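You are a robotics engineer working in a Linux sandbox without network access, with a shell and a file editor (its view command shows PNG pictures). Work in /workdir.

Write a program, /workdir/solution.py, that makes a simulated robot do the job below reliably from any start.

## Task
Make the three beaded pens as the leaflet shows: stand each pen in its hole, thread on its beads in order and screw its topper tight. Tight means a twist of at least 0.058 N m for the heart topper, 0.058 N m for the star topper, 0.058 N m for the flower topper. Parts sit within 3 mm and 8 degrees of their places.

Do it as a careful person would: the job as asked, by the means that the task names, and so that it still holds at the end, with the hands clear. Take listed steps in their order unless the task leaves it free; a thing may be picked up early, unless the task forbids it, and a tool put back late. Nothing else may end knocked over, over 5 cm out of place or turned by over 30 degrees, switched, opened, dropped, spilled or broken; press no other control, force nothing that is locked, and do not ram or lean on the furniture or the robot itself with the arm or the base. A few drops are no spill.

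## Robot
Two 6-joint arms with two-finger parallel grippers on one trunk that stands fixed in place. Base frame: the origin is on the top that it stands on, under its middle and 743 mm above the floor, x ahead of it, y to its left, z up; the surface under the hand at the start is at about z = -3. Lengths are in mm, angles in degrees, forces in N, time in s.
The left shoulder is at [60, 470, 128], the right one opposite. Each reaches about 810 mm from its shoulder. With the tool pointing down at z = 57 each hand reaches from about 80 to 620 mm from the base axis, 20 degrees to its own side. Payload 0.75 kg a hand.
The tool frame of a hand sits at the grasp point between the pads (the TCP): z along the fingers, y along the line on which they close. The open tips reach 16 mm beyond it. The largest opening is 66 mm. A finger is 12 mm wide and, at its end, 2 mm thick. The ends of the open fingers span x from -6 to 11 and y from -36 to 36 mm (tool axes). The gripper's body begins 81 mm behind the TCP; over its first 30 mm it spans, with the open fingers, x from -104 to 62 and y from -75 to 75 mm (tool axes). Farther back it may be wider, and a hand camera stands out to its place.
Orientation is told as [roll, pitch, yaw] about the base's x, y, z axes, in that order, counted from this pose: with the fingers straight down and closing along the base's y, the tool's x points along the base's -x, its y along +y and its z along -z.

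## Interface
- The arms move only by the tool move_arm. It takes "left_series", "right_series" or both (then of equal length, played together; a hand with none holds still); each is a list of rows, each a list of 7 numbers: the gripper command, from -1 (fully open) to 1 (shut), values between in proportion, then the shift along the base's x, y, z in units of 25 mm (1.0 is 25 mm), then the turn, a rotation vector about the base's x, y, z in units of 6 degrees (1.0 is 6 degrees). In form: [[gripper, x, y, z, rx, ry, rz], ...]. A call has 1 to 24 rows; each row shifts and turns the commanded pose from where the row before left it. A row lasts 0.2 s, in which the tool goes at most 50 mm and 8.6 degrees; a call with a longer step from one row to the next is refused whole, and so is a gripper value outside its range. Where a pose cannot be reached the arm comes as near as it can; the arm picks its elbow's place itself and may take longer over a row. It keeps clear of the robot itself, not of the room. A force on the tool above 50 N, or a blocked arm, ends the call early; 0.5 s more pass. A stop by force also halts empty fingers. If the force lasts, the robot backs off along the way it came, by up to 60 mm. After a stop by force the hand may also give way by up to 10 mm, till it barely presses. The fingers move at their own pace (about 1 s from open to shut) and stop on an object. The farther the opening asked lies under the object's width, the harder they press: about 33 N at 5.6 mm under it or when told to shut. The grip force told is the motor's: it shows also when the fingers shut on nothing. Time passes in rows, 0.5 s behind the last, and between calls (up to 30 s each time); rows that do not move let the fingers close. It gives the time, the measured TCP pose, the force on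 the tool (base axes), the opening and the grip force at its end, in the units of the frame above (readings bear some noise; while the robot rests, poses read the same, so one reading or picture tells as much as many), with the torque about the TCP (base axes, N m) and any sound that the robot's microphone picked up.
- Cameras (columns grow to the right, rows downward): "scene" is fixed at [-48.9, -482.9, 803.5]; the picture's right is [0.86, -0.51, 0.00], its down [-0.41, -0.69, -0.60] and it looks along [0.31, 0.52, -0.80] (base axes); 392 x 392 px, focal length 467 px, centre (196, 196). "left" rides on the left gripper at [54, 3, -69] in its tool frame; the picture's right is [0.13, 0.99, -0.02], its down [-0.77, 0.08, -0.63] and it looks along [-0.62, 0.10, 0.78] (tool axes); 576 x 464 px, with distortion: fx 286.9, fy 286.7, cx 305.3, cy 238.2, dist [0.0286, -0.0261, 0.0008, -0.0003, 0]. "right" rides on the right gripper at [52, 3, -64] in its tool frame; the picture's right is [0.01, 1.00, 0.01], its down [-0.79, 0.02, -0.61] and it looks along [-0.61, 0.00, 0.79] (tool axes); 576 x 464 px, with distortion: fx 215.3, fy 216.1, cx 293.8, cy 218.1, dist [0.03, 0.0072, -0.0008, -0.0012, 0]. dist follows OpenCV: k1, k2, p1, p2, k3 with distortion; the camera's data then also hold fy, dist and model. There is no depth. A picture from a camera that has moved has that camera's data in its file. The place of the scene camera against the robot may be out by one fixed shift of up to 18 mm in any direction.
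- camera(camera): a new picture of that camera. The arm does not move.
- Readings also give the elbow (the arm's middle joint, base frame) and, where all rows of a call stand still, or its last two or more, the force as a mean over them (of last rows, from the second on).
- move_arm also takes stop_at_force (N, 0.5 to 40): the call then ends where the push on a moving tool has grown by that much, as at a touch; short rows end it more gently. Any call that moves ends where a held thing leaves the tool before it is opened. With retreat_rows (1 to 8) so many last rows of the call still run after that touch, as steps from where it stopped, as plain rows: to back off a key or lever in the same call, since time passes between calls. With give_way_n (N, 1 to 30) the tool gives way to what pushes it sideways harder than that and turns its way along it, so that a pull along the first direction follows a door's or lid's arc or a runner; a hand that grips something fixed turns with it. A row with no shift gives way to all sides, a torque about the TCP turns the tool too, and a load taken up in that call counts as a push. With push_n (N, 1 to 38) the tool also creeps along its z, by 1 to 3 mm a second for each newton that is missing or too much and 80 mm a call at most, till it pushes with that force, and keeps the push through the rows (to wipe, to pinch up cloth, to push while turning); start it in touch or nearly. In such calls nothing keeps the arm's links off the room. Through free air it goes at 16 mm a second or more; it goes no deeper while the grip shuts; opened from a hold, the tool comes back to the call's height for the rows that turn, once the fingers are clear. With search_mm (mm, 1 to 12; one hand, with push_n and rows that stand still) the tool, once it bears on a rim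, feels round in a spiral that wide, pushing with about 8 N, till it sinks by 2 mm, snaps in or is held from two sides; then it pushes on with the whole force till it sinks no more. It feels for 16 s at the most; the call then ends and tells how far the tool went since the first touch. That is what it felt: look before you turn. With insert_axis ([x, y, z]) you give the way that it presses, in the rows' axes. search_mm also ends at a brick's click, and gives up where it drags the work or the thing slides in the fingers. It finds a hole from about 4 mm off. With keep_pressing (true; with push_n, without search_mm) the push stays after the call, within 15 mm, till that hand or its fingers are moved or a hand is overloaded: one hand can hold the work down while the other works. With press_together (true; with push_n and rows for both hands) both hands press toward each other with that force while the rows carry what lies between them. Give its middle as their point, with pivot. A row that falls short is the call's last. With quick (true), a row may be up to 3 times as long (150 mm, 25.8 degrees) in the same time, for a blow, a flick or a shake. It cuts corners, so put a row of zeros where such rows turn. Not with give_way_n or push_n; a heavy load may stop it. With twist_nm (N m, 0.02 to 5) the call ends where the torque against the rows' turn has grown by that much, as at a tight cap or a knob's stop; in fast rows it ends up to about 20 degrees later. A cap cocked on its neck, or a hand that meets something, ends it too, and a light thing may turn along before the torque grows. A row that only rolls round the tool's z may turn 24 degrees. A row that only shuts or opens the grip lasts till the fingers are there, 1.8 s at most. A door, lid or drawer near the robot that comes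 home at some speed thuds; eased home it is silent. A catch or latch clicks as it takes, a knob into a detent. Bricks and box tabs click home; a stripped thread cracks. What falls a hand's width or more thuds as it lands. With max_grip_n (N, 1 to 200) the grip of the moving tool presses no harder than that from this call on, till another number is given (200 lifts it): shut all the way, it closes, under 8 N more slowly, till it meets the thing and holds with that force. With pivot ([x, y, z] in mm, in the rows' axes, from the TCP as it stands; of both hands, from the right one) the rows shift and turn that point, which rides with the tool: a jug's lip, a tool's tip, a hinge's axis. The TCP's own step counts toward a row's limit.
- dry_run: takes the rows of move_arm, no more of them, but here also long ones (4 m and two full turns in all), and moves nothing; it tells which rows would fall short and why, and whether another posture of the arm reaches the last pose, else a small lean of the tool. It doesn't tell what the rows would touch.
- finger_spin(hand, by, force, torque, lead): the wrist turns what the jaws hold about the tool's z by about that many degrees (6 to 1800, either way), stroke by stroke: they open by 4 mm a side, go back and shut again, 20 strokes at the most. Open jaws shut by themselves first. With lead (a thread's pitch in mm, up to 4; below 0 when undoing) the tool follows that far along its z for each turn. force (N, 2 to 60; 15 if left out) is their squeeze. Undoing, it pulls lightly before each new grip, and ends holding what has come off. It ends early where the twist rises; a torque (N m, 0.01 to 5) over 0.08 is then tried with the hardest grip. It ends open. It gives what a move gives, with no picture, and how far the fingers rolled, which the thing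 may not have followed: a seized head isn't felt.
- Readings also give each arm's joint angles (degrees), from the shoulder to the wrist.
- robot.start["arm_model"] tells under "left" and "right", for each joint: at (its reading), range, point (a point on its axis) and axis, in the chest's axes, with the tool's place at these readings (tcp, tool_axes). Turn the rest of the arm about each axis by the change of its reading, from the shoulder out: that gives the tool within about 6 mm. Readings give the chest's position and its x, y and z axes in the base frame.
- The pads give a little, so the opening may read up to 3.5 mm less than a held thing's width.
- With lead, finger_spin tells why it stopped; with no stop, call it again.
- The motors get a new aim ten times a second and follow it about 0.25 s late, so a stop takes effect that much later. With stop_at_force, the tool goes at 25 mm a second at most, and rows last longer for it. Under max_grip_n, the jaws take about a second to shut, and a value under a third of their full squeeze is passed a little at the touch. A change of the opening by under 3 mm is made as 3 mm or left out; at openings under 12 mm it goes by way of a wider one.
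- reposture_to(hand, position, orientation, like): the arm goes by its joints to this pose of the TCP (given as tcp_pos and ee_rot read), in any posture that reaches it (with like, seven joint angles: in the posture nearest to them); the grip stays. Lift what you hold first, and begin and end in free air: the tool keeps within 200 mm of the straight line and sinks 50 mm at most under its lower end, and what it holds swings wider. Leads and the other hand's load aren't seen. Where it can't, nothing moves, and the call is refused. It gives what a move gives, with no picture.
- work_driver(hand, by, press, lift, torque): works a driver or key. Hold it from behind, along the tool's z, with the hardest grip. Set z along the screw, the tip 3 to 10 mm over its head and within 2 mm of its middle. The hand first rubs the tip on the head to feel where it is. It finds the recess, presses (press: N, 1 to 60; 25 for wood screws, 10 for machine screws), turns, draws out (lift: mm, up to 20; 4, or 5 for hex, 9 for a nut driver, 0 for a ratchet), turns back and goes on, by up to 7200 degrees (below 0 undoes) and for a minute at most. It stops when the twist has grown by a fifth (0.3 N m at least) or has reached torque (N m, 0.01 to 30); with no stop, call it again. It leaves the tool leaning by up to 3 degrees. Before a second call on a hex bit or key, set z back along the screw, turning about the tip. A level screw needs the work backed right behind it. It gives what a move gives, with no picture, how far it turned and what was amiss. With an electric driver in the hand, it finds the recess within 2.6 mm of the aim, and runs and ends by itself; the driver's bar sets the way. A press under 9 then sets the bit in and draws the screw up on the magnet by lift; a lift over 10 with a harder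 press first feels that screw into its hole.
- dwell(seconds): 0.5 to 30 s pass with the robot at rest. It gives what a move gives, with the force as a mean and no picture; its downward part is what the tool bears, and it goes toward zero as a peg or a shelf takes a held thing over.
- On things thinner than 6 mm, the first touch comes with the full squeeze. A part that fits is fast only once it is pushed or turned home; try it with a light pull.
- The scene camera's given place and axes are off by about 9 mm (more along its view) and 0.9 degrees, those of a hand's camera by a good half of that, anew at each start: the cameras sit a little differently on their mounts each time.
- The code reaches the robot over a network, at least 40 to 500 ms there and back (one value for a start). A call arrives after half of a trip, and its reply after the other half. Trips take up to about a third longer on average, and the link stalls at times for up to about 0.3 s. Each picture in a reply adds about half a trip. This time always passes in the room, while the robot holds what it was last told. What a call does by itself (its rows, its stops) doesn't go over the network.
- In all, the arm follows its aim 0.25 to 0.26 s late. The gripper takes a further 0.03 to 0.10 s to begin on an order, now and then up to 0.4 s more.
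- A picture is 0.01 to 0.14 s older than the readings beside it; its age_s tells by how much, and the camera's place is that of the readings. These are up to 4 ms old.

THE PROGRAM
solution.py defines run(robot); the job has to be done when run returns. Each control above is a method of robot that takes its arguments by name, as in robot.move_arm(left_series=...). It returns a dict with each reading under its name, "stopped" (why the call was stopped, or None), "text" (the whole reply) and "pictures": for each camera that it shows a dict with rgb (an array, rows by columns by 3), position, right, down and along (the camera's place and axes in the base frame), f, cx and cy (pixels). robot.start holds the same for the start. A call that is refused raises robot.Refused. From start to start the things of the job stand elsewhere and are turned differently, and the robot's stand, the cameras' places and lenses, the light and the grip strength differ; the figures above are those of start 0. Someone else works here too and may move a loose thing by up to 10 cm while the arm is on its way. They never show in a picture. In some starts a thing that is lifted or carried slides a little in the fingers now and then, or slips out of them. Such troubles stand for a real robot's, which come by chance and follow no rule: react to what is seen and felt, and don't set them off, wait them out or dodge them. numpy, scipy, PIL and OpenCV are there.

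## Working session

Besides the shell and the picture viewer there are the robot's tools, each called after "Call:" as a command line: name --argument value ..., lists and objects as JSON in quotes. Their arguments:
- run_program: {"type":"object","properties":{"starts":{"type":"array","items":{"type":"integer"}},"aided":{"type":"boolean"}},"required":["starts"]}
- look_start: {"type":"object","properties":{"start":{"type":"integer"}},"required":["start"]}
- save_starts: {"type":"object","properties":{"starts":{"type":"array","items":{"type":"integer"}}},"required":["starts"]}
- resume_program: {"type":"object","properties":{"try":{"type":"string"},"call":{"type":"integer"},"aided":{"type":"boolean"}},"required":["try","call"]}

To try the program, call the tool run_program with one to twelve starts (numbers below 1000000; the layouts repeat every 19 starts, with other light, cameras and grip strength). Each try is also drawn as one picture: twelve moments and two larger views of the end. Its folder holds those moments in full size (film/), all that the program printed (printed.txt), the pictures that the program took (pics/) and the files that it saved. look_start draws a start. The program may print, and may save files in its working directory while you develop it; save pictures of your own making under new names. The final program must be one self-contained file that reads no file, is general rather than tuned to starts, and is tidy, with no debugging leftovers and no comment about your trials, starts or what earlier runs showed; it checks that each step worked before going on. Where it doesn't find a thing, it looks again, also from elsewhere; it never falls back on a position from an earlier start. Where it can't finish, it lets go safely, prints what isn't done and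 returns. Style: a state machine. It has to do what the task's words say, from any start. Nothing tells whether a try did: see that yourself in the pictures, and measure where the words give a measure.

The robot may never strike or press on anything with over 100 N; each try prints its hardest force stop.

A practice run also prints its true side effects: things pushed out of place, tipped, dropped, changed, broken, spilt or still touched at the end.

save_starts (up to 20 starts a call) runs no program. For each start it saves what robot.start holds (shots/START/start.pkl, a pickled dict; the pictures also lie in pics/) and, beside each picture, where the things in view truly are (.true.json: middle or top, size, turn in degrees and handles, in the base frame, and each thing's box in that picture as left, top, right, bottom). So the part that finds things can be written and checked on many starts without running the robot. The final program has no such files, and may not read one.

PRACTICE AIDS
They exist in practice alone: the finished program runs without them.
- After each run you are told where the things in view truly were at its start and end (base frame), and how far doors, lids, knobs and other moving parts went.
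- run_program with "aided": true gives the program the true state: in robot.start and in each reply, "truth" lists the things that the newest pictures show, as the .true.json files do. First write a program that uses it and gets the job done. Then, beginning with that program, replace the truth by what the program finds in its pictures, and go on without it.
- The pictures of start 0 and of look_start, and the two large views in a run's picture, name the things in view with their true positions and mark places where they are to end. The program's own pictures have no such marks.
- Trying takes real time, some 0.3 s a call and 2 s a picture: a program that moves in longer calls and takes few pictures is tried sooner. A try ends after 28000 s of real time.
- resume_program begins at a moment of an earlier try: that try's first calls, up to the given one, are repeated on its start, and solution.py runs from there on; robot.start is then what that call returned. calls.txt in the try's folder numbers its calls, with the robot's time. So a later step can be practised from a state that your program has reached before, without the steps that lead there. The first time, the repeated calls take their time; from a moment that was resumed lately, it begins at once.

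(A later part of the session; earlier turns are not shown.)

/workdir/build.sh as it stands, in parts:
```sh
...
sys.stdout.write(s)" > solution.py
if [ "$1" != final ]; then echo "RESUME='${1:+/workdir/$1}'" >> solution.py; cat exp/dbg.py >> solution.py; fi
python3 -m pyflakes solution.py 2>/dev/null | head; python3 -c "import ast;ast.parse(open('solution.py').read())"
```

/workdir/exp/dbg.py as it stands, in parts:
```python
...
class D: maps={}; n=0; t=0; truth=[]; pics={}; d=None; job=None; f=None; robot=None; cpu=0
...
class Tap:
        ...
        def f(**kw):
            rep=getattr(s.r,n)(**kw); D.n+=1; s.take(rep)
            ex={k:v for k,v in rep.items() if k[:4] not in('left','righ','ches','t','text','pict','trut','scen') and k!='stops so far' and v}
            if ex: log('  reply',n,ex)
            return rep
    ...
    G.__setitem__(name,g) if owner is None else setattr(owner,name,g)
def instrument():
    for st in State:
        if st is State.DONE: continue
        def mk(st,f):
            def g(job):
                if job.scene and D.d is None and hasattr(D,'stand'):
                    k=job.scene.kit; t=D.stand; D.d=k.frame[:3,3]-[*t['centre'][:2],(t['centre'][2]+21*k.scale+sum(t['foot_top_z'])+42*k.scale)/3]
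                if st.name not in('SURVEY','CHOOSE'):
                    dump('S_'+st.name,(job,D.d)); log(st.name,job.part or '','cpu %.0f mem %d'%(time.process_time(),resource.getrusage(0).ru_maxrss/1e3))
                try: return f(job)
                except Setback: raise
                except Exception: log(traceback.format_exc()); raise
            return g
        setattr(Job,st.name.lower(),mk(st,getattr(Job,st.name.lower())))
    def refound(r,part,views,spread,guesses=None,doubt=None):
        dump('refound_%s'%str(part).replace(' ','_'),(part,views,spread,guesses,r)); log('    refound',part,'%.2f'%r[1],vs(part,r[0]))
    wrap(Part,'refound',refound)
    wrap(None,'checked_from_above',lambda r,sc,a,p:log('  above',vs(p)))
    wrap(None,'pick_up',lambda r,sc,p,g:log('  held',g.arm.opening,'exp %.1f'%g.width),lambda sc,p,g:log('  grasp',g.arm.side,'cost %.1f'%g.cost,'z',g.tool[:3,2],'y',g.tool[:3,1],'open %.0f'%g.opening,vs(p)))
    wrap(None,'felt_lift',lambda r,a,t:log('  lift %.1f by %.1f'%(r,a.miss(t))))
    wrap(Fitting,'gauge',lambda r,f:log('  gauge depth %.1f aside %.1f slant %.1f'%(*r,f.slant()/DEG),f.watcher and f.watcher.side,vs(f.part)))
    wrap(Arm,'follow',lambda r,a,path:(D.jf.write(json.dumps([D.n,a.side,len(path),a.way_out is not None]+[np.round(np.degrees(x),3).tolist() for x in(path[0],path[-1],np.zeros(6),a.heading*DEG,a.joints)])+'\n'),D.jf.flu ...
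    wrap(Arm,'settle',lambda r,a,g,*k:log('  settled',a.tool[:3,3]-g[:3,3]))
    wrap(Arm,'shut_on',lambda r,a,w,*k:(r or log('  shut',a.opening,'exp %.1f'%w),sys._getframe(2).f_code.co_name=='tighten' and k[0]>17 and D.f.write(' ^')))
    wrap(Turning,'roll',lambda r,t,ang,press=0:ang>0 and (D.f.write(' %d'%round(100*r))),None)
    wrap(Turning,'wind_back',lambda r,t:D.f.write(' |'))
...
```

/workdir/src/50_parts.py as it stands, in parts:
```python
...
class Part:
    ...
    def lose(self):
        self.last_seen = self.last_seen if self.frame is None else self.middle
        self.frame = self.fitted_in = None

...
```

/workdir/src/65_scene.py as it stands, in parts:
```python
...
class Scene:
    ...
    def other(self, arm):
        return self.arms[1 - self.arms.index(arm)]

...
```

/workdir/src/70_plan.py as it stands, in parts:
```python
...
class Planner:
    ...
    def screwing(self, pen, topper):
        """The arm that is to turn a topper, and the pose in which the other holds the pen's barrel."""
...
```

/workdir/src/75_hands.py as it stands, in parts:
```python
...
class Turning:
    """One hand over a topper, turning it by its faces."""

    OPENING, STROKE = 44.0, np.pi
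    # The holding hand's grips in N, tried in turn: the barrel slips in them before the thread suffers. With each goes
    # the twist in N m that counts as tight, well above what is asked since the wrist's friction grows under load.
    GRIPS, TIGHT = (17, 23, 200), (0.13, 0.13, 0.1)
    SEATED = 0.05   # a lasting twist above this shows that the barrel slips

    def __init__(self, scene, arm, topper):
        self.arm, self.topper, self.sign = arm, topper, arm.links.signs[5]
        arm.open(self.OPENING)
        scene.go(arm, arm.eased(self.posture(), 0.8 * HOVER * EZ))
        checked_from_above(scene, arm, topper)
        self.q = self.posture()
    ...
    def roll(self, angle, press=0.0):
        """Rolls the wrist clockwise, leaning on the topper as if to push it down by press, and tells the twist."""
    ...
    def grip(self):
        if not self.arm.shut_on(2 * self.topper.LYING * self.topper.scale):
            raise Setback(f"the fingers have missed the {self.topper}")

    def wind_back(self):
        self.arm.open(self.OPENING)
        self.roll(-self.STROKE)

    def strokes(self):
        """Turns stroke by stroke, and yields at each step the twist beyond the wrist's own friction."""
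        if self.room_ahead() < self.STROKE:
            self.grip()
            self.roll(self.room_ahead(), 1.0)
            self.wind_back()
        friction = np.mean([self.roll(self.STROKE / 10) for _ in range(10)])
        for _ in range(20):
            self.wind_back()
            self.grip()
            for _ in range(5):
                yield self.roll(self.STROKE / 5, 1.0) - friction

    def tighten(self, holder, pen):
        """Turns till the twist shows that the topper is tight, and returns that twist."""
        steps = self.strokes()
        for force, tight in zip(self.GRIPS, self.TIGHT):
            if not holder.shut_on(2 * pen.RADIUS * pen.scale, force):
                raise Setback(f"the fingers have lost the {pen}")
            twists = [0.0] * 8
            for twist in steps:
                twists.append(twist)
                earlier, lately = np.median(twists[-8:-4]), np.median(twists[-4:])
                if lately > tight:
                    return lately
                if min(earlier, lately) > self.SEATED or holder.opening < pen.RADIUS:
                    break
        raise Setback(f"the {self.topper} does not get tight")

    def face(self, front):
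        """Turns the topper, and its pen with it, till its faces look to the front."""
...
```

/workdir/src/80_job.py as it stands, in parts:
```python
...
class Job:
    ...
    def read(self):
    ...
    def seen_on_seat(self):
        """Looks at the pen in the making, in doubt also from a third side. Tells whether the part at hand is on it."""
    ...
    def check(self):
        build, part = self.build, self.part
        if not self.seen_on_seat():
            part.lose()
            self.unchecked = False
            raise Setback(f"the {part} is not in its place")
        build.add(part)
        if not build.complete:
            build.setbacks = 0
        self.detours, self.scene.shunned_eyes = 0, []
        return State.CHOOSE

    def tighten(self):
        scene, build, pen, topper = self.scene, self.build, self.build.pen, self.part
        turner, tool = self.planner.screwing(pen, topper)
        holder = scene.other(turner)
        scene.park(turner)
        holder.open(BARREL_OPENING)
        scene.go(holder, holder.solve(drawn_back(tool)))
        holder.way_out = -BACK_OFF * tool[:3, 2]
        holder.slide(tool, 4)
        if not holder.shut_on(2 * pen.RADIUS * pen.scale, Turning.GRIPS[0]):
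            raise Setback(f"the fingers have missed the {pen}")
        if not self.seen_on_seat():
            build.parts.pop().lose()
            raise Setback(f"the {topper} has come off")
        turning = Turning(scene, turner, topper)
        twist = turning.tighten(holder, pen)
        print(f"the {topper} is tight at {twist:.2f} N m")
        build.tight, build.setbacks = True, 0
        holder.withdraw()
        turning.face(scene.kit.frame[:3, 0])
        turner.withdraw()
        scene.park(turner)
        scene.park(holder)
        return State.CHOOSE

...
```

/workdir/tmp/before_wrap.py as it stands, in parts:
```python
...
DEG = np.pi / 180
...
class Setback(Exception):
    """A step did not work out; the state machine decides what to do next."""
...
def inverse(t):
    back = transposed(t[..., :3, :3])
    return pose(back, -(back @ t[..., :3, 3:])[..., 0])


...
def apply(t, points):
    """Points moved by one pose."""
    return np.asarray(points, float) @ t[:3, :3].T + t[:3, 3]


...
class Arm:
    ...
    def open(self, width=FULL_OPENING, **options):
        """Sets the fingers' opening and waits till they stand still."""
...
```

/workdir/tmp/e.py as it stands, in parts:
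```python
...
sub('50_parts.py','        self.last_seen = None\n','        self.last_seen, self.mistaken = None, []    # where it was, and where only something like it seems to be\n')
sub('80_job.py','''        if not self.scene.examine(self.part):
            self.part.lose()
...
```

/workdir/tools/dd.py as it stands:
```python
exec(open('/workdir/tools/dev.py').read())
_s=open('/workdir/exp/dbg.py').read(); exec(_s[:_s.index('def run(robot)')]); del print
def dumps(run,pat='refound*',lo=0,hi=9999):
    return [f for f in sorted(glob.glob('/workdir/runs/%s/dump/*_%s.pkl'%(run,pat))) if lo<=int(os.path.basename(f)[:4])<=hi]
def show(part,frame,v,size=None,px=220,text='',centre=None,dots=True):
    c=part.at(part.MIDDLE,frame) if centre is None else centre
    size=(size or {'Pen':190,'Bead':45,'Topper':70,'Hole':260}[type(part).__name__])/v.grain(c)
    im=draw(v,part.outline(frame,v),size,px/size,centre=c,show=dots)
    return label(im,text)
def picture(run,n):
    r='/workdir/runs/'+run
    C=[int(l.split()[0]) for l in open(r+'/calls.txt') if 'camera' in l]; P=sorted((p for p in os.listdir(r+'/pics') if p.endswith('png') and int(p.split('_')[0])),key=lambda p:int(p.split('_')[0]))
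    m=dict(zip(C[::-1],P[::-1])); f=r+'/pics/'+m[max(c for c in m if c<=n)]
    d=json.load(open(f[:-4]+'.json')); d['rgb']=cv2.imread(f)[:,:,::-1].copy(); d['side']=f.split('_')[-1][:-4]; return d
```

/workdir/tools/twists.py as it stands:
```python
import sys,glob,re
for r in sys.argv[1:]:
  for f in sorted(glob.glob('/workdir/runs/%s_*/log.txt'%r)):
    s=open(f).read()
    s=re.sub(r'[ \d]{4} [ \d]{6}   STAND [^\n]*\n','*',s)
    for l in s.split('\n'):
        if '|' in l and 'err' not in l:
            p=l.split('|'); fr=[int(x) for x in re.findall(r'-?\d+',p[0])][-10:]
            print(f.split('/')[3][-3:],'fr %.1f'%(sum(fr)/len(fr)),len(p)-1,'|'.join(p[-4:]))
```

View /workdir/runs/054_start130/film.png

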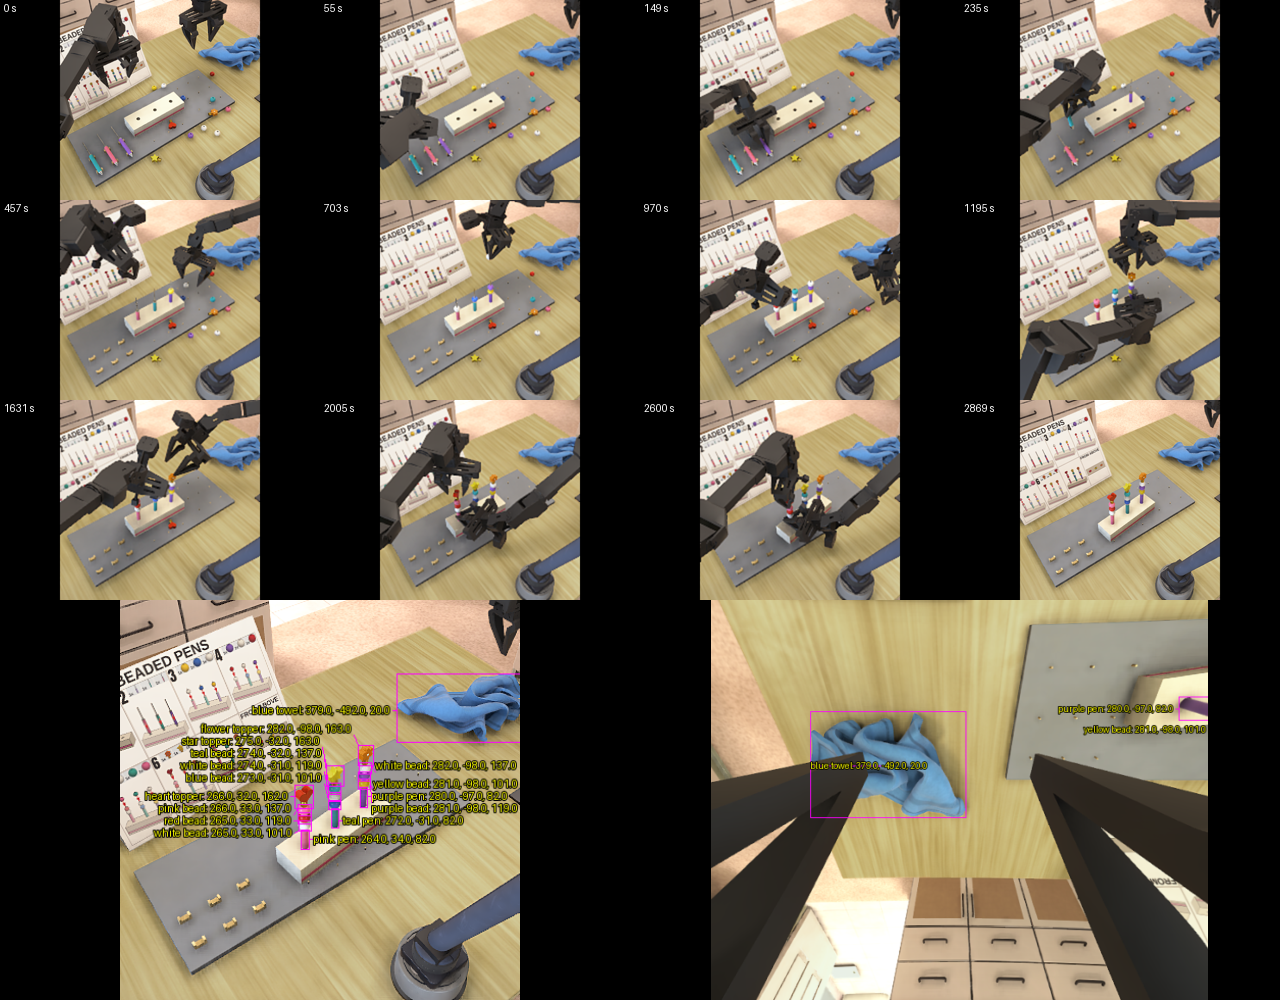

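```bash
cd /workdir && cat tools/pic.py; ls runs/054_start130/pics | grep png | sort -n | tail -75 | tr '\n' ' '
```

```text
# pic.py run:call ...
exec(open('/workdir/tools/dd.py').read())
sheet([label(picture(x.split(':')[0],int(x.split(':')[1]))['rgb'][::-1,::-1].copy(),x) for x in sys.argv[1:]],3,scale=.9)
629_right.png 630_left.png 633_right.png 634_left.png 636_right.png 637_left.png 642_left.png 647_right.png 656_right.png 658_right.png 662_right.png 805_right.png 808_left.png 813_left.png 829_left.png 832_right.png 837_left.png 850_left.png 851_right.png 854_left.png 855_right.png 857_left.png 858_right.png 863_right.png 868_left.png 877_right.png 879_right.png 883_right.png 985_left.png 988_left.png 993_left.png 1006_left.png 1007_right.png 1010_left.png 1011_right.png 1013_left.png 1014_right.png 1019_right.png 1023_left.png 1032_left.png 1034_left.png 1038_left.png 1142_left.png 1145_left.png 1149_left.png 1182_left.png 1184_left.png 1187_left.png 1223_left.png 1225_left.png 1230_left.png 1277_left.png 1280_left.png 1284_left.png 1321_left.png 1324_left.png 1327_left.png 1371_left.png 1373_left.png 1377_left.png 1408_right.png 1410_right.png 1414_right.png 1432_right.png 1435_left.png 1437_left.png 1439_right.png 1444_right.png 1453_right.png 1456_left.png 1458_left.png 1460_right.png 1465_left.png 1475_right.png 1479_left.png 
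```

```bash
cd /workdir && python3 - <<'E'
import cv2,numpy as np
n=['1032_left','1034_left','1142_left','1145_left','1223_left','1225_left']
im=[cv2.putText(cv2.imread(f'runs/054_start130/pics/{k}.png')[::-1,::-1].copy(),k,(5,20),0,.7,(0,0,255),2) for k in n]
cv2.imwrite('tmp/m.png',np.vstack([np.hstack(im[:3]),np.hstack(im[3:])]))
E
```

```text
(no output)
```

View /workdir/tmp/m.png

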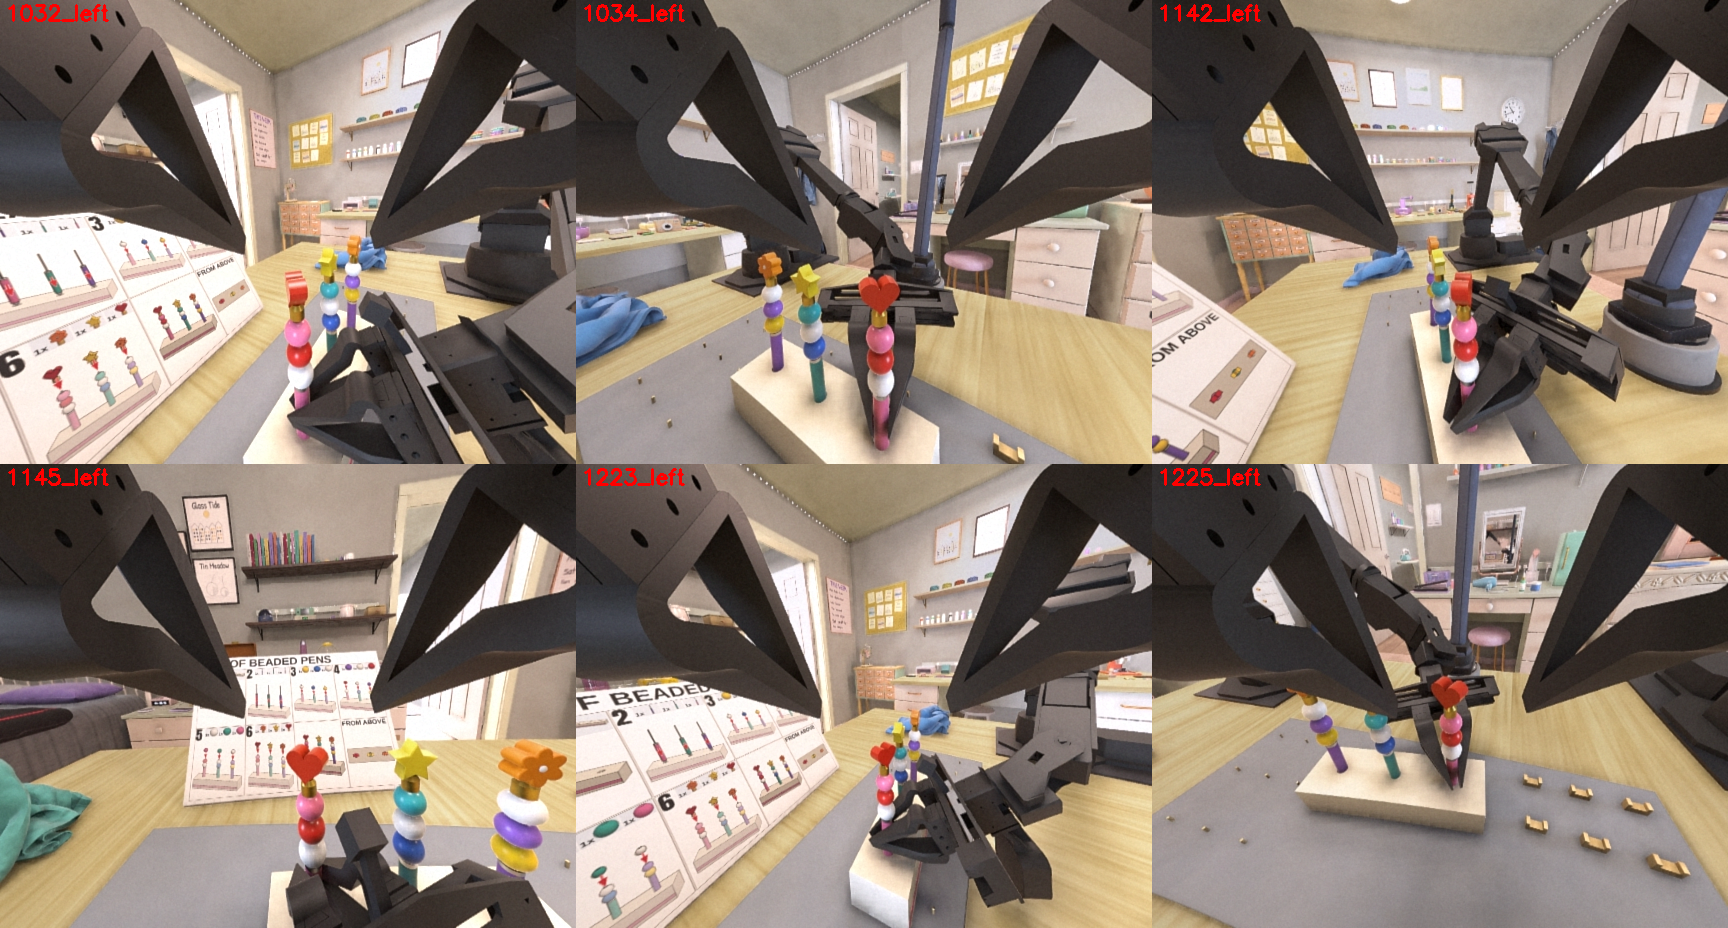

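```bash
cd /workdir && grep -a -l -i "crack" runs/*/printed.txt runs/*/log.txt 2>/dev/null | head; for f in $(grep -a -l -i "crack" runs/*/printed.txt runs/*/log.txt 2>/dev/null | head -4); do echo == $f; grep -a -i -B6 -A3 "crack" $f | cut -c1-220 | head -24; done; ls *.md notes* 2>/dev/null; python3 tools/twists.py 050 051 | cut -c1-150
```

```text
110 fr 2.2 6  -1 6 1 6 4 | 4 5 9 5 5 | 0 1 2 5 7 | 2 10 18 18
110 fr 2.4 7  3 5 2 6 5 | 7 1 3 5 3 | 2 2 0 7 10 | 3 15 16
110 fr 3.0 6  6 4 3 5 3 | 6 2 6 5 6 | 4 3 1 5 2 | 4 14 14 16
111 fr 3.2 8  3 7 1 3 2 | 0 3 6 1 5 | 8 11 18 9 12 | 11 11 14 13 14
111 fr 2.4 8  6 6 4 6 5 | 4 5 3 1 5 | -1 2 1 5 6 | 8 16 17 13
111 fr 2.8 8  1 6 5 5 8 | 3 6 6 1 9 | 9 11 14 5* 14 | 11
113 fr 3.1 6  2 2 8 3 4 | 4 5 3 5 4 | 6 -1 3 6 5 | 8 13 15 22
113 fr 4.2 6  4 3 2 0 3 | 3 4 3 -1 6 | 0 2 5 -1 3 | 8 14 20 16
113 fr 3.1 6  5 4 3 4 2 | 2 1 5 3 0 | 1 5 2 7 0 | 6 11 15 14 19
114 fr 1.9 10  5 2 3 2 4 | 2 3 2 6 4 | -1 9 13 10* 18 |* 12
114 fr 0.8 9  3 1 -1 5 2 | 6 4 3 3 8 | 2 4 1 3 6 | 4 9 22 16
114 fr 4.1 10  2 4 6 -2 3 | 2 3 5 1 5 | 4 11 19 12 14 | 11 17 5 13 17
115 fr 2.8 7  6 7 1 2 7 | 2 1 -1 2 4 | 5 1 -1 11 14 | 23 13
115 fr 2.9 7  6 6 6 6 1 | 6 3 5 6 3* | 6 1 6 9 18 | 22
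115 fr 3.7 7  3 7 4 0 3 | 1 6 5 4 2 | 4 4 3 13 17 | 23
116 fr 3.4 16  13 13 11 13 9 | 12 10 7 10 10 | 15 10 10 7 7 | 16 18 17
116 fr 3.2 11  12 14 16 10 8 | 14 11 10 6 12 | 12 14 11 8 14 | 13 6 15
116 fr 1.8 7  2 4 5 5 4 | 1 3 6 3 6 | 7 5 7 14 12 | 15
117 fr 2.3 8  7 3 7 6 2 | 1 8 1 9 10 | 9 10 2* 7 15 |* 9 14 15
117 fr 5.2 14  9 19 8 11 12 | 8 17 9 13 8 | 7 12 12 18 10 | 16 17
117 fr 3.5 8  7 2 4 3 2 | 7 5 5 7 14 |* 6 11 12* 5 14 |* 8 13* 20
118 fr 2.8 8  1 5 3 3 3 | 3 0 0 8 12 | 11 12 3* 11* 16 |* 15
118 fr 1.9 7  5 4 7 1 1 | -1 -1 4 3 2 | 2 6 4 6 10 | 16 11 15
118 fr 2.6 7  0 3 5 3 2 | 3 3 2 2 5 | 3 0 2 9 13 | 6 6 14* 15 12
119 fr 4.2 8  11* 7 2 5 1 | 3 12 4 4 5 | 0 14 1 7 7 | 21 19 26
119 fr 3.7 8  2 9 4 4 5 | 4 4 5 6 1 | 4 5 4 6 10 | 11 21 20
119 fr 4.1 8  4 4 6 0 8 | 2 4 1 4 10 | 19 11* 14 7* 19 | 19
112 fr 3.4 8  1 5 1 1 3 | 4 4 7 1 3 | 1 3 4 15 20 | 11 23
112 fr 3.3 8  4 4 7 6 4 | 1 3 9 2 3 | 3 5 10 15 26 | 16
112 fr 3.3 7  8 6 6 7 6 | 2 2 6 6 8 | 2 3 3 11 14 | 13* 9 20
120 fr 2.0 5  2 3 3 4 6 | 1 4 4 2 4 | 1 0 2 1 11 | 6 11 21 26
120 fr 1.9 6  -3 0 2 2 6 | 6 2 2 -1 4 | -1 1 5 0 -1 | 8 21 16
120 fr 2.7 6  2 2 2 1 6 | 4 2 5 1 3 | 0 3 1 0 4 | 7 19 17 20
121 fr 3.0 5  2 1 3 3 -2 | 0 4 5 0 3 | 1 6 5 4 6 | 4 13 9 18 27
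121 fr 1.7 6  3 0 3 3 3 | 7 6 1 4 1 | 5 5 1 4 4 | 7 17 11 17
121 fr 2.4 6  6 1 4* 2 4 | 1 0 5 3 3 | 0 5 5 2 4 | 13 18 15
122 fr 4.0 11  5 3 6 11 8 | 10 8 13 12* 10 | 11* 11 21 16 10 | 18
122 fr 1.2 10  7 7 4 1 2 | 5 3 2 3 3 | 0 4 6 11 15 | 11 17
122 fr 3.7 9  3 5 1 6 2 | 5 1 4 0 4 | 2 3 0 12 9 | 12* 8 19 16
123 fr 2.0 8  1 2 6 4 1 | 7 1 4 10 12 | 7 13 8 13 8 |* 17 21
123 fr 2.2 8  2 1 3 4 11 | 6 5 4 9 10 | 12 10* 7 17* 12 | 14
123 fr 1.9 6  5 4 5 3 4 | 7 5 2 4 4 | 4 7 4 10* 4 | 9* 10* 13 14* 13
124 fr 5.6 7  6 3 2 2 6 | 5 5 2 0 1 | 4 6 5 9 14 | 11 15 20 15 20
124 fr 2.3 7  7 1 8 3 8 | 2 7 6 5 5 | 1 6 6 10 19 | 20
124 fr 2.9 7  4 5 0 1 -2 | 5 3 2 1 6 | 5 6 5 13 15 | 18
125 fr 3.7 7  -3 1 6 1 1 | 3 3 4 2 3 | 7 2 7 4 4 | 3 10 21 29
125 fr 4.0 7  7 3 2 4 3 | 6 10 7 4 6 | 7 5 2 1 3 | 4 4 18 22 20
125 fr 3.3 6  0 0 3 0 2 | 6 4 5 5 1 | 3 3 3 1 5 | 6 5 13 26 20
126 fr 3.3 6  2 5 2 7 6 | 4 3 5 9 5 | 3 6 2 7 6 | 11 17 28
126 fr 2.5 7  3 6 6 5 7 | 7 8 3 0 2 | 1 4 6 1 9 | 13 20 18
126 fr 2.7 6  3 -2* 1 0 3 | 5 2 -1 4 4 | 2 4 4 5 10 | 12 19 25
127 fr 2.7 5  4 5 4 4 1 | 4 4 9 8 5 | 1 9 3 5 7 | 7 11 16 24
127 fr 1.6 7  6 3 6 1 6 | 4 3 2 3 5 | 8 12 18 5 11 | 9 15 15
127 fr 3.3 8  1 2 3 1 2 | 4 8 15 14 11* | 12 14 11 15 8 | 16 12
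128 fr 2.4 6  2 3 4 3 2 | 3 4 2 3 6 | 3 7 7 15 11 | 15
128 fr 1.6 8  3 5 5 4 0 | 3 3 5 14 7 | 12 9 13 8* 5 | 15* 16 19
128 fr 2.1 9  4 5 9 6 6 | 10 12 7 12 9 | 12 10* 4* 11* 13 | 17
```

```bash
cd /workdir; grep -a -l -i "crack\|strip" runs/*/*.txt | head; ls exp; grep -a -h "reply" runs/05*/log.txt | sed 's/.*reply//' | sort | uniq -c | sort -rn | head -5
```

```text
base.py
dbg.py
e1.py
e2.py
e3.py
e4.py
e5.py
e6.py
e7.py
e8.py
e9.py
kin.py
lab.py
one.py
onet.py
proxy.py
r100.py
r100b.py
settle_test.py
survey.py
w1.py
w_hold.py
wedge.py
x.py
```

```bash
cd /workdir && python3 - <<'E'
def sub(f,a,b):
    p=f if '/' in f else 'src/'+f; s=open(p).read(); assert s.count(a)==1,(f,a,s.count(a)); open(p,'w').write(s.replace(a,b))
sub('75_hands.py',"GRIPS, TIGHT = (17, 23, 200), (0.13, 0.13, 0.1)","GRIPS, TIGHT = (23, 200), (0.12, 0.1)")
sub('75_hands.py','''beyond the wrist's own friction."""
''','''beyond the wrist's own friction.

        The steps shorten as the twist rises, for a barrel that slips wanders off the pads.
        """
''')
sub('75_hands.py','''        for _ in range(20):
            self.wind_back()
            self.grip()
            for _ in range(5):
                yield self.roll(self.STROKE / 5, 1.0) - friction
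''','''        twists = [0.0]
        for _ in range(20):
            self.wind_back()
            self.grip()
            left = self.STROKE
            while left > 0:
                step = min(left, np.interp(max(twists[-2:]), (0.04, 0.07, 0.14), (30, 8, 3)) * DEG)
                left -= step
                twists.append(self.roll(step, 1.0) - friction)
                yield twists[-1]
''')
sub('75_hands.py','''            twists = [0.0] * 8
            for twist in steps:
                twists.append(twist)
                earlier, lately = np.median(twists[-8:-4]), np.median(twists[-4:])
''','''            twists = [0.0] * 18
            for twist in steps:
                twists.append(twist)
                *earlier, lately = np.median(np.reshape(twists[-18:], (3, 6)), axis=1)
''')
sub('75_hands.py',"if min(earlier, lately) > self.SEATED or","if min(*earlier, lately) > self.SEATED or")
sub('80_job.py','''        turner, tool = self.planner.screwing(pen, topper)
''','''        if build.setbacks:
            self.see_topper_on()
        turner, tool = self.planner.screwing(pen, topper)
''')
sub('80_job.py','''        if not self.seen_on_seat():
            build.parts.pop().lose()
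            raise Setback(f"the {topper} has come off")
''','''        self.see_topper_on()
''')
sub('80_job.py','''    def tighten(self):
''','''    def see_topper_on(self):
        if not self.seen_on_seat():
            self.build.parts.pop().lose()
            raise Setback(f"the {self.part} has come off")

    def tighten(self):
''')
sub('exp/dbg.py',"k[0]>17","k[0]>23")
sub('exp/dbg.py',"(D.f.write(' %d'%round(100*r)))","(D.f.write(' %d'%round(100*r)),tw(t,ang,press,r))")
sub('exp/dbg.py',"def instrument():","""def tw(t,ang,press,r):
    h=D.job.scene.other(t.arm); p=D.job.build.pen; T=[x for x in D.truth if x['name']==str(p)]
    c=apply(inverse(h.tool),T[0]['centre']+D.d) if T and D.d is not None else np.zeros(3)
    with open('tw.txt','a') as f: f.write('%d %s %.1f %d %.3f %.1f %.1f %.1f %.1f %.1f %.1f\\n'%(D.n,p.colour,ang/DEG,press,r,h.opening,float(h.read('grip_force')),*c,T[0]['yaw'] if T else 0))
def instrument():""")
E
sed -n '/^def cheapest/,/^class Scene/p' src/*.py | head -30; sed -n '/^class Scene/,$p' src/65_scene.py; ./build.sh
```

```text
def cheapest(bounds, extra, limit=1200):
    """The index of the least of bounds + extra(indices) and that sum; extra is worked out only as needed."""
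    order = np.argsort(bounds)[:limit]
    order = order[np.isfinite(bounds[order])]
    best, least = None, np.inf
    for first in range(0, len(order), 20):
        some = order[first:first + 20]
        if bounds[some[0]] >= least:
            break
        costs = bounds[some] + extra(some)
        if costs.min() < least:
            best, least = some[costs.argmin()], costs.min()
    return best, least


def crowding(gaps, least, ample):
    """A cost that grows as gaps fall under ample, and is infinite under least."""
    return np.where(gaps < least, np.inf, 2.5 * np.maximum(ample - gaps, 0) / (ample - least))


def elevation(directions):
    return np.arcsin(unit(directions)[..., 2])


def rising(degrees):
    """A wish for a camera at an elevation."""
    return lambda toward: 3 * np.abs(elevation(toward) - degrees * DEG)


class Scene:
class Scene:
    """All that is known of the work place, with the moves and looks that keep clear of it."""

    def __init__(self, arms, kit, leaflet, heaps):
        self.arms, self.kit, self.leaflet, self.parts = arms, kit, leaflet, []
        feet = [pose(place=arm.links.shoulder * [1, 1, 0]) for arm in arms]
        self.boxes = [leaflet.box()] + [(foot, half) for foot in feet for half in FOOT_BOXES]
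        self.heaps, self.pins = heaps, kit.pin_balls()
        self.last_eyes, self.shunned_eyes = [], []      # the newest vantages, and those before setbacks
        self.balls = [TRUNK_BALLS, heaps] + [moved_balls(foot, FOOT_BALLS) for foot in feet]

    def other(self, arm):
        return self.arms[1 - self.arms.index(arm)]

    def nearest_first(self, point):
        return sorted(self.arms, key=lambda arm: norm(arm.links.shoulder - point))

    @staticmethod
    def carried(arm):
        """Balls round a hand and its load, in the tool frame."""
        hand = hand_balls(arm.opening)
        return np.r_[hand, arm.load.balls(arm.hold)] if arm.load else hand

    def part_balls(self, without=(), wobble=0.0):
        held = [arm.load for arm in self.arms]
        return [part.balls() + [0, 0, 0, wobble * bool(part.fitted_in)] for part in self.parts
                if part.frame is not None and part not in held and part not in without]

    def ground(self):
        return Room(self.kit.table, [self.kit.board_box()])

    def room(self, without=(), more=(), ground=True, pins=True):
        """Everything but the arms and some parts; more is a list of further balls."""
        boxes = self.boxes + [self.kit.stand_box()] + [self.kit.board_box()] * ground
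        balls = self.balls + [self.pins] * pins + self.part_balls(without, 3)
        return Room(self.kit.table if ground else -np.inf, boxes, [*balls, *more])

    def find(self, part, chart, least=None):
        """A loose part's frame by a chart, or None. It lies outside all other things, but may sit on a pin."""
        return chart.find(part, self.room([part], pins=False), least)

    def beside(self, arm, margin=8):
        """Balls round the other arm."""
        other = self.other(arm)
        return arm_balls(other, other.joints, self.carried(other)) + [0, 0, 0, margin]

    def route(self, arm, goal):
        return Route(self.room(more=[self.beside(arm)]), arm, self.carried(arm), goal).corners()

    def go(self, arm, goal):
        """Takes an arm to a posture by a free way; if need be, the other one makes room unless it is busy."""
        if not np.isfinite(goal).all():
            raise Setback(f"the {arm.side} arm cannot reach there")
        corners, other = self.route(arm, goal), self.other(arm)
        if not corners and other.idle:
            other.move(self.route(other, other.rest) or [other.joints])
            corners = self.route(arm, goal)
        if not corners:
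            raise Setback(f"the {arm.side} arm finds no free way")
        arm.move(corners)
        if not arm.aim_known or arm.miss(arm.forward(goal)) > 5:
            arm.set_aim(goal)

    def park(self, arm):
        if np.abs(arm.joints - arm.rest).max() > 5 * DEG:
            self.go(arm, arm.rest)

    def screens(self, arm):
        """What may block an arm's view."""
        other = self.other(arm)
        return Room(boxes=[self.kit.stand_box(-1.5), self.leaflet.box()],
                    balls=[TRUNK_BALLS - [0, 0, 0, 8],
                           arm_balls(other, other.joints, hand_balls(other.opening) + [0, 0, 0, 2])])

    def look(self, arm):
        view = arm.look()
        view.hiding = self.screens(arm)
        return view

    def shun_last_views(self):
        self.last_eyes, self.shunned_eyes = [], self.shunned_eyes[-4:] + self.last_eyes

    def vantage(self, arm, points, wish, distances, without, more):
        """The posture from which an arm best sees some points, and its cost.

        wish gives the cost of each direction from the points to the camera.
        """
        headings, pitches, sights, distance = np.array(list(itertools.product(
            np.arange(0, 360, 15) * DEG, np.arange(-36, 61, 12) * DEG, np.array([14, 30]) * DEG, distances))).T
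        axes = tool_axes(headings, pitches)
        toward = -(axes @ about(1, -sights))[..., 2]
        middle = points.mean(0)
        eyes = middle + toward * distance[:, None]
        q = arm.solve(pose(axes, eyes - axes @ arm.eye[:3, 3]))
        room, screens = self.room(more=[self.beside(arm, 15), *more]), self.screens(arm)
        parts, hand = Room(balls=[*self.part_balls(without), self.heaps]), hand_balls(FULL_OPENING)

        def hindrance(some):
            hidden = np.array([np.mean(screens.hides(eye, points) | parts.hides(eye, points)) for eye in eyes[some]])
            return (crowding(room.clearance(arm_balls(arm, q[some], hand)), 12, 24)
                    + np.where(hidden > 0.6, np.inf, 8 * hidden))

        travel = np.nan_to_num(np.abs(q - arm.joints).max(-1))
        against_leaflet = Room(boxes=[self.leaflet.box()]).hides(middle, middle - toward * (
            (middle[2] - self.kit.table) / np.maximum(toward[:, 2:], 0.1)))
        shunned = sum(np.exp(-(norm(eyes - eye) / 70) ** 2) for eye in self.shunned_eyes)
        best, cost = cheapest(0.6 * arm.strain(q) + 0.3 * travel + wish(toward) + np.abs(distance - distances[0]) / 60
                              + 0.8 * against_leaflet + 1.5 * shunned, hindrance)
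        return (None if best is None else q[best]), cost

    def turn_to(self, arms, points, wish, distances=(150, 185, 225, 290), without=(), more=()):
        """Takes the best placed of some free arms to a vantage on some points. Returns that arm, or None."""
        arm, (q, _) = min(((arm, self.vantage(arm, points, wish, distances, without, more)) for arm in arms),
                          key=lambda choice: choice[1][1])
        if q is None:
            return None
        self.last_eyes = [*self.last_eyes[-1:], (arm.forward(q) @ arm.eye)[:3, 3]]
        self.go(arm, q)
        if arm.opening < FULL_OPENING - 8:
            arm.open()
        return arm

    def new_view(self, points, views=(), wish=rising(50), **options):
        """A view of some points from another side than that of some views."""
        def apart(toward):
            angles = [angle_between(toward, view.place - points.mean(0)) for view in views]
            return wish(toward) + 4 * sum(np.exp(-(angle / (45 * DEG)) ** 2) for angle in angles)

        arm = self.turn_to([arm for arm in self.arms if arm.idle], points, apart, **options)
        if arm is None:
            raise Setback("no hand can get a view")
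        return self.look(arm)

    def two_views(self, points, **options):
        first = self.new_view(points, **options)
        return [first, self.new_view(points, [first], **options)]

    def examine(self, part, views=()):
        """Looks closely at a loose part, beyond some views, and refits it. Tells whether it is there."""
        points = part.middle + part.BULK * np.r_[0.7 * ring(4), [0.5 * EZ]]
        views = list(views) or [self.new_view(points, wish=part.aspect, without=[part])]
        for wish in (part.aspect, rising(30), rising(30), rising(45), rising(25)):
            views.append(self.new_view(points, views, wish, without=[part]))
            frame, score = part.refound([view.amended(balls=self.part_balls([part])) for view in views], part.SPREAD)
            if score < part.POSSIBLE:
                return False
            part.frame = part.fitted(part.righted(frame, views), views, part.SPREAD)[0]
            if part.axis_seen(views) and score > part.LIKELY + 0.1:
                break
        self.refresh_near(part, views)
        return part.axis_seen(views) or score > part.LIKELY

    def refresh_near(self, part, views):
        """Looks among some views for the loose neighbours of a part that are not where they were."""
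        chart = None
        for other in self.parts:
            if other is part or other.fitted_in or other.frame is not None and (
                    norm(other.middle - part.middle) > 150 or other.match(other.frame, views, 2.2) > 0.3):
                continue
            chart = chart or Chart(self.kit, views)
            frame = self.find(other, chart, other.LIKELY + 0.1)
            other.frame = other.frame if frame is None else frame
```

Call:
run_program --starts '[130,138,116,125]' --aided true

```text
start 130: the program ran to its end; ended at 2170 s after 1135 calls; force stops 0; side effects: none; picture: runs/055_start130/film.png
truly, at the start (base frame, mm): pink pen middle [281.0, 198.0, 20.0], turned -91.0 degrees; white bead middle [130.0, -135.0, 4.0], turned 109.0 degrees; red bead middle [354.0, -319.0, 4.0], turned -14.0 degrees; pink bead middle [182.0, -238.0, 4.0], turned 40.0 degrees; teal pen middle [281.0, 250.0, 20.0], turned -91.0 degrees; blue bead middle [313.0, -134.0, 15.0], turned -179.0 degrees; white bead middle [406.0, -115.0, 15.0], turned 179.0 degrees; teal bead middle [243.0, -218.0, 15.0], turned 147.0 degrees; purple pen middle [280.0, 146.0, 20.0], turned -91.0 degrees; yellow bead middle [427.0, -84.0, 4.0], turned -178.0 degrees; purple bead middle [174.0, -56.0, 4.0], turned -49.0 degrees; white bead middle [172.0, -112.0, 4.0], turned 15.0 degrees; heart topper middle [244.0, -29.0, 12.0], turned -112.0 degrees; star topper middle [173.0, 87.0, 1.0], turned 126.0 degrees; flower topper middle [198.0, -177.0, 12.0], turned -12.0 degrees; pen stand middle [305.0, -4.0, 27.0], turned -91.0 degrees
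truly, at the end (base frame, mm): pink pen middle [303.0, 58.0, 82.0], turned 104.0 degrees; white bead middle [299.0, -75.0, 137.0], turned 178.0 degrees; red bead middle [304.0, 59.0, 119.0], turned -116.0 degrees; pink bead middle [304.0, 59.0, 137.0], turned 102.0 degrees; teal pen middle [298.0, -9.0, 82.0], turned 132.0 degrees; blue bead middle [297.0, -8.0, 101.0], turned 12.0 degrees; white bead middle [303.0, 59.0, 101.0], turned -165.0 degrees; teal bead middle [297.0, -8.0, 137.0], turned -24.0 degrees; purple pen middle [298.0, -75.0, 82.0], turned -157.0 degrees; yellow bead middle [298.0, -75.0, 101.0], turned -51.0 degrees; purple bead middle [299.0, -75.0, 119.0], turned 50.0 degrees; white bead middle [297.0, -8.0, 119.0], turned -107.0 degrees; heart topper middle [305.0, 59.0, 162.0], turned 85.0 degrees; star topper middle [295.0, -8.0, 163.0], turned 88.0 degrees; flower topper middle [300.0, -74.0, 163.0], turned 90.0 degrees; blue towel middle [379.0, -492.0, 20.0], its own corners [[296.0, -439.0, -2.0], [360.0, -584.0, -2.0], [313.0, -577.0, 33.0], [488.0, -366.0, -2.0]], 25% lying open
all three pens are done

start 138: the program ran to its end; ended at 2112 s after 1106 calls; force stops 0; side effects: none; picture: runs/055_start138/film.png
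truly, at the start (base frame, mm): pink pen middle [303.0, 277.0, 18.0], turned -85.0 degrees; white bead middle [374.0, -265.0, 1.0], turned 175.0 degrees; red bead middle [470.0, -162.0, 13.0], turned 64.0 degrees; pink bead middle [164.0, -3.0, 1.0], turned 1.0 degrees; purple pen middle [308.0, 223.0, 18.0], turned -85.0 degrees; blue bead middle [208.0, -46.0, 1.0], turned 71.0 degrees; white bead middle [408.0, -55.0, 13.0], turned 1.0 degrees; purple bead middle [293.0, -208.0, 13.0], turned -2.0 degrees; teal pen middle [298.0, 332.0, 18.0], turned -85.0 degrees; yellow bead middle [424.0, 15.0, 13.0], turned -148.0 degrees; teal bead middle [235.0, -166.0, 1.0], turned -170.0 degrees; white bead middle [299.0, -114.0, 13.0], turned 141.0 degrees; heart topper middle [284.0, 70.0, 10.0], turned 26.0 degrees; star topper middle [233.0, 155.0, 10.0], turned -161.0 degrees; flower topper middle [147.0, -34.0, -2.0], turned 30.0 degrees; pen stand middle [350.0, 69.0, 25.0], turned -85.0 degrees
truly, at the end (base frame, mm): pink pen middle [345.0, 140.0, 83.0], turned 109.0 degrees; white bead middle [356.0, -1.0, 140.0], turned -58.0 degrees; red bead middle [345.0, 139.0, 122.0], turned 33.0 degrees; pink bead middle [345.0, 138.0, 140.0], turned 52.0 degrees; purple pen middle [349.0, 73.0, 83.0], turned 129.0 degrees; blue bead middle [349.0, 75.0, 103.0], turned 122.0 degrees; white bead middle [344.0, 139.0, 104.0], turned -61.0 degrees; purple bead middle [348.0, 76.0, 140.0], turned -119.0 degrees; teal pen middle [356.0, 0.0, 83.0], turned -13.0 degrees; yellow bead middle [356.0, 0.0, 104.0], turned 6.0 degrees; teal bead middle [356.0, -1.0, 122.0], turned -50.0 degrees; white bead middle [348.0, 75.0, 122.0], turned 171.0 degrees; heart topper middle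 [345.0, 138.0, 167.0], turned 95.0 degrees; star topper middle [348.0, 76.0, 168.0], turned -85.0 degrees; flower topper middle [355.0, -2.0, 168.0], turned -83.0 degrees; blue towel middle [472.0, -409.0, 16.0], its own corners [[384.0, -365.0, -6.0], [463.0, -503.0, -6.0], [415.0, -501.0, 29.0], [568.0, -273.0, -6.0]], 25% lying open
all three pens are done

start 116: the program ran to its end; ended at 2180 s after 1116 calls; force stops 0; side effects: none; picture: runs/055_start116/film.png
truly, at the start (base frame, mm): pink pen middle [318.0, 208.0, 24.0], turned -94.0 degrees; white bead middle [192.0, 0.0, 8.0], turned -124.0 degrees; red bead middle [353.0, -302.0, 8.0], turned -74.0 degrees; pink bead middle [296.0, -235.0, 20.0], turned 175.0 degrees; teal pen middle [322.0, 261.0, 24.0], turned -94.0 degrees; blue bead middle [246.0, -154.0, 20.0], turned 143.0 degrees; white bead middle [437.0, 24.0, 20.0], turned 136.0 degrees; teal bead middle [216.0, -255.0, 20.0], turned -5.0 degrees; purple pen middle [314.0, 155.0, 24.0], turned -94.0 degrees; yellow bead middle [449.0, -162.0, 8.0], turned -38.0 degrees; purple bead middle [266.0, -73.0, 20.0], turned -99.0 degrees; white bead middle [203.0, -81.0, 8.0], turned -23.0 degrees; heart topper middle [223.0, -209.0, 17.0], turned -1.0 degrees; star topper middle [206.0, 156.0, 5.0], turned 74.0 degrees; flower topper middle [105.0, 4.0, 5.0], turned -17.0 degrees; pen stand middle [331.0, 1.0, 32.0], turned -94.0 degrees
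truly, at the end (base frame, mm): pink pen middle [338.0, 68.0, 87.0], turned 120.0 degrees; white bead middle [333.0, -2.0, 125.0], turned -58.0 degrees; red bead middle [339.0, 67.0, 125.0], turned -96.0 degrees; pink bead middle [340.0, 67.0, 143.0], turned -13.0 degrees; teal pen middle [333.0, -1.0, 87.0], turned 167.0 degrees; blue bead middle [333.0, -2.0, 107.0], turned -173.0 degrees; white bead middle [338.0, 68.0, 107.0], turned 141.0 degrees; teal bead middle [334.0, -3.0, 143.0], turned 57.0 degrees; purple pen middle [328.0, -69.0, 87.0], turned 159.0 degrees; yellow bead middle [328.0, -70.0, 107.0], turned 39.0 degrees; purple bead middle [328.0, -70.0, 125.0], turned -108.0 degrees; white bead middle [327.0, -71.0, 143.0], turned 126.0 degrees; heart topper middle [340.0, 67.0, 169.0], turned 87.0 degrees; star topper middle [334.0, -4.0, 170.0], turned 84.0 degrees; flower topper middle [327.0, -71.0, 170.0], turned 87.0 degrees; blue towel middle [377.0, -490.0, 24.0], its own corners [[298.0, -433.0, 1.0], [354.0, -581.0, 1.0], [307.0, -571.0, 37.0], [493.0, -370.0, 1.0]], 25% lying open
all three pens are done

start 125: the program ran to its end; ended at 1982 s after 1063 calls; force stops 0; side effects: none; picture: runs/055_start125/film.png
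truly, at the start (base frame, mm): pink pen middle [317.0, 185.0, 20.0], turned -88.0 degrees; white bead middle [298.0, -200.0, 15.0], turned 3.0 degrees; red bead middle [448.0, -249.0, 15.0], turned -75.0 degrees; pink bead middle [201.0, -193.0, 3.0], turned 106.0 degrees; purple pen middle [318.0, 132.0, 20.0], turned -89.0 degrees; blue bead middle [197.0, -109.0, 3.0], turned 164.0 degrees; white bead middle [474.0, -16.0, 3.0], turned -67.0 degrees; purple bead middle [349.0, -343.0, 3.0], turned -77.0 degrees; teal pen middle [316.0, 237.0, 20.0], turned -89.0 degrees; yellow bead middle [420.0, -42.0, 15.0], turned -172.0 degrees; teal bead middle [225.0, -229.0, 3.0], turned 4.0 degrees; white bead middle [339.0, -260.0, 15.0], turned -141.0 degrees; heart topper middle [268.0, -120.0, 12.0], turned 57.0 degrees; flower topper middle [273.0, -60.0, 12.0], turned -94.0 degrees; pen stand middle [349.0, -16.0, 27.0], turned -89.0 degrees; pen kit board middle [349.0, -16.0, 7.0], turned -89.0 degrees
truly, at the end (base frame, mm): pink pen middle [349.0, 52.0, 82.0], turned 54.0 degrees; white bead middle [348.0, -18.0, 119.0], turned -52.0 degrees; red bead middle [349.0, 53.0, 119.0], turned -63.0 degrees; pink bead middle [349.0, 53.0, 137.0], turned 50.0 degrees; purple pen middle [349.0, -17.0, 82.0], turned 91.0 degrees; blue bead middle [349.0, -18.0, 102.0], turned 108.0 degrees; white bead middle [349.0, 53.0, 102.0], turned 73.0 degrees; purple bead middle [347.0, -18.0, 137.0], turned -91.0 degrees; teal pen middle [351.0, -85.0, 82.0], turned -144.0 degrees; yellow bead middle [351.0, -86.0, 102.0], turned 125.0 degrees; teal bead middle [351.0, -87.0, 119.0], turned 35.0 degrees; white bead middle [350.0, -87.0, 137.0], turned -64.0 degrees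; heart topper middle [348.0, 54.0, 162.0], turned -89.0 degrees; star topper middle [347.0, -18.0, 163.0], turned -89.0 degrees; flower topper middle [350.0, -88.0, 163.0], turned 90.0 degrees; teal t-shirt middle [415.0, 496.0, 30.0], its own corners (two of the hem, then the upper outer ends) [[334.0, 498.0, -4.0], [410.0, 518.0, -4.0], [434.0, 398.0, -5.0], [353.0, 567.0, -3.0]], the middle of its top edge [508.0, 445.0, -4.0], 17% lying open
all three pens are done
```

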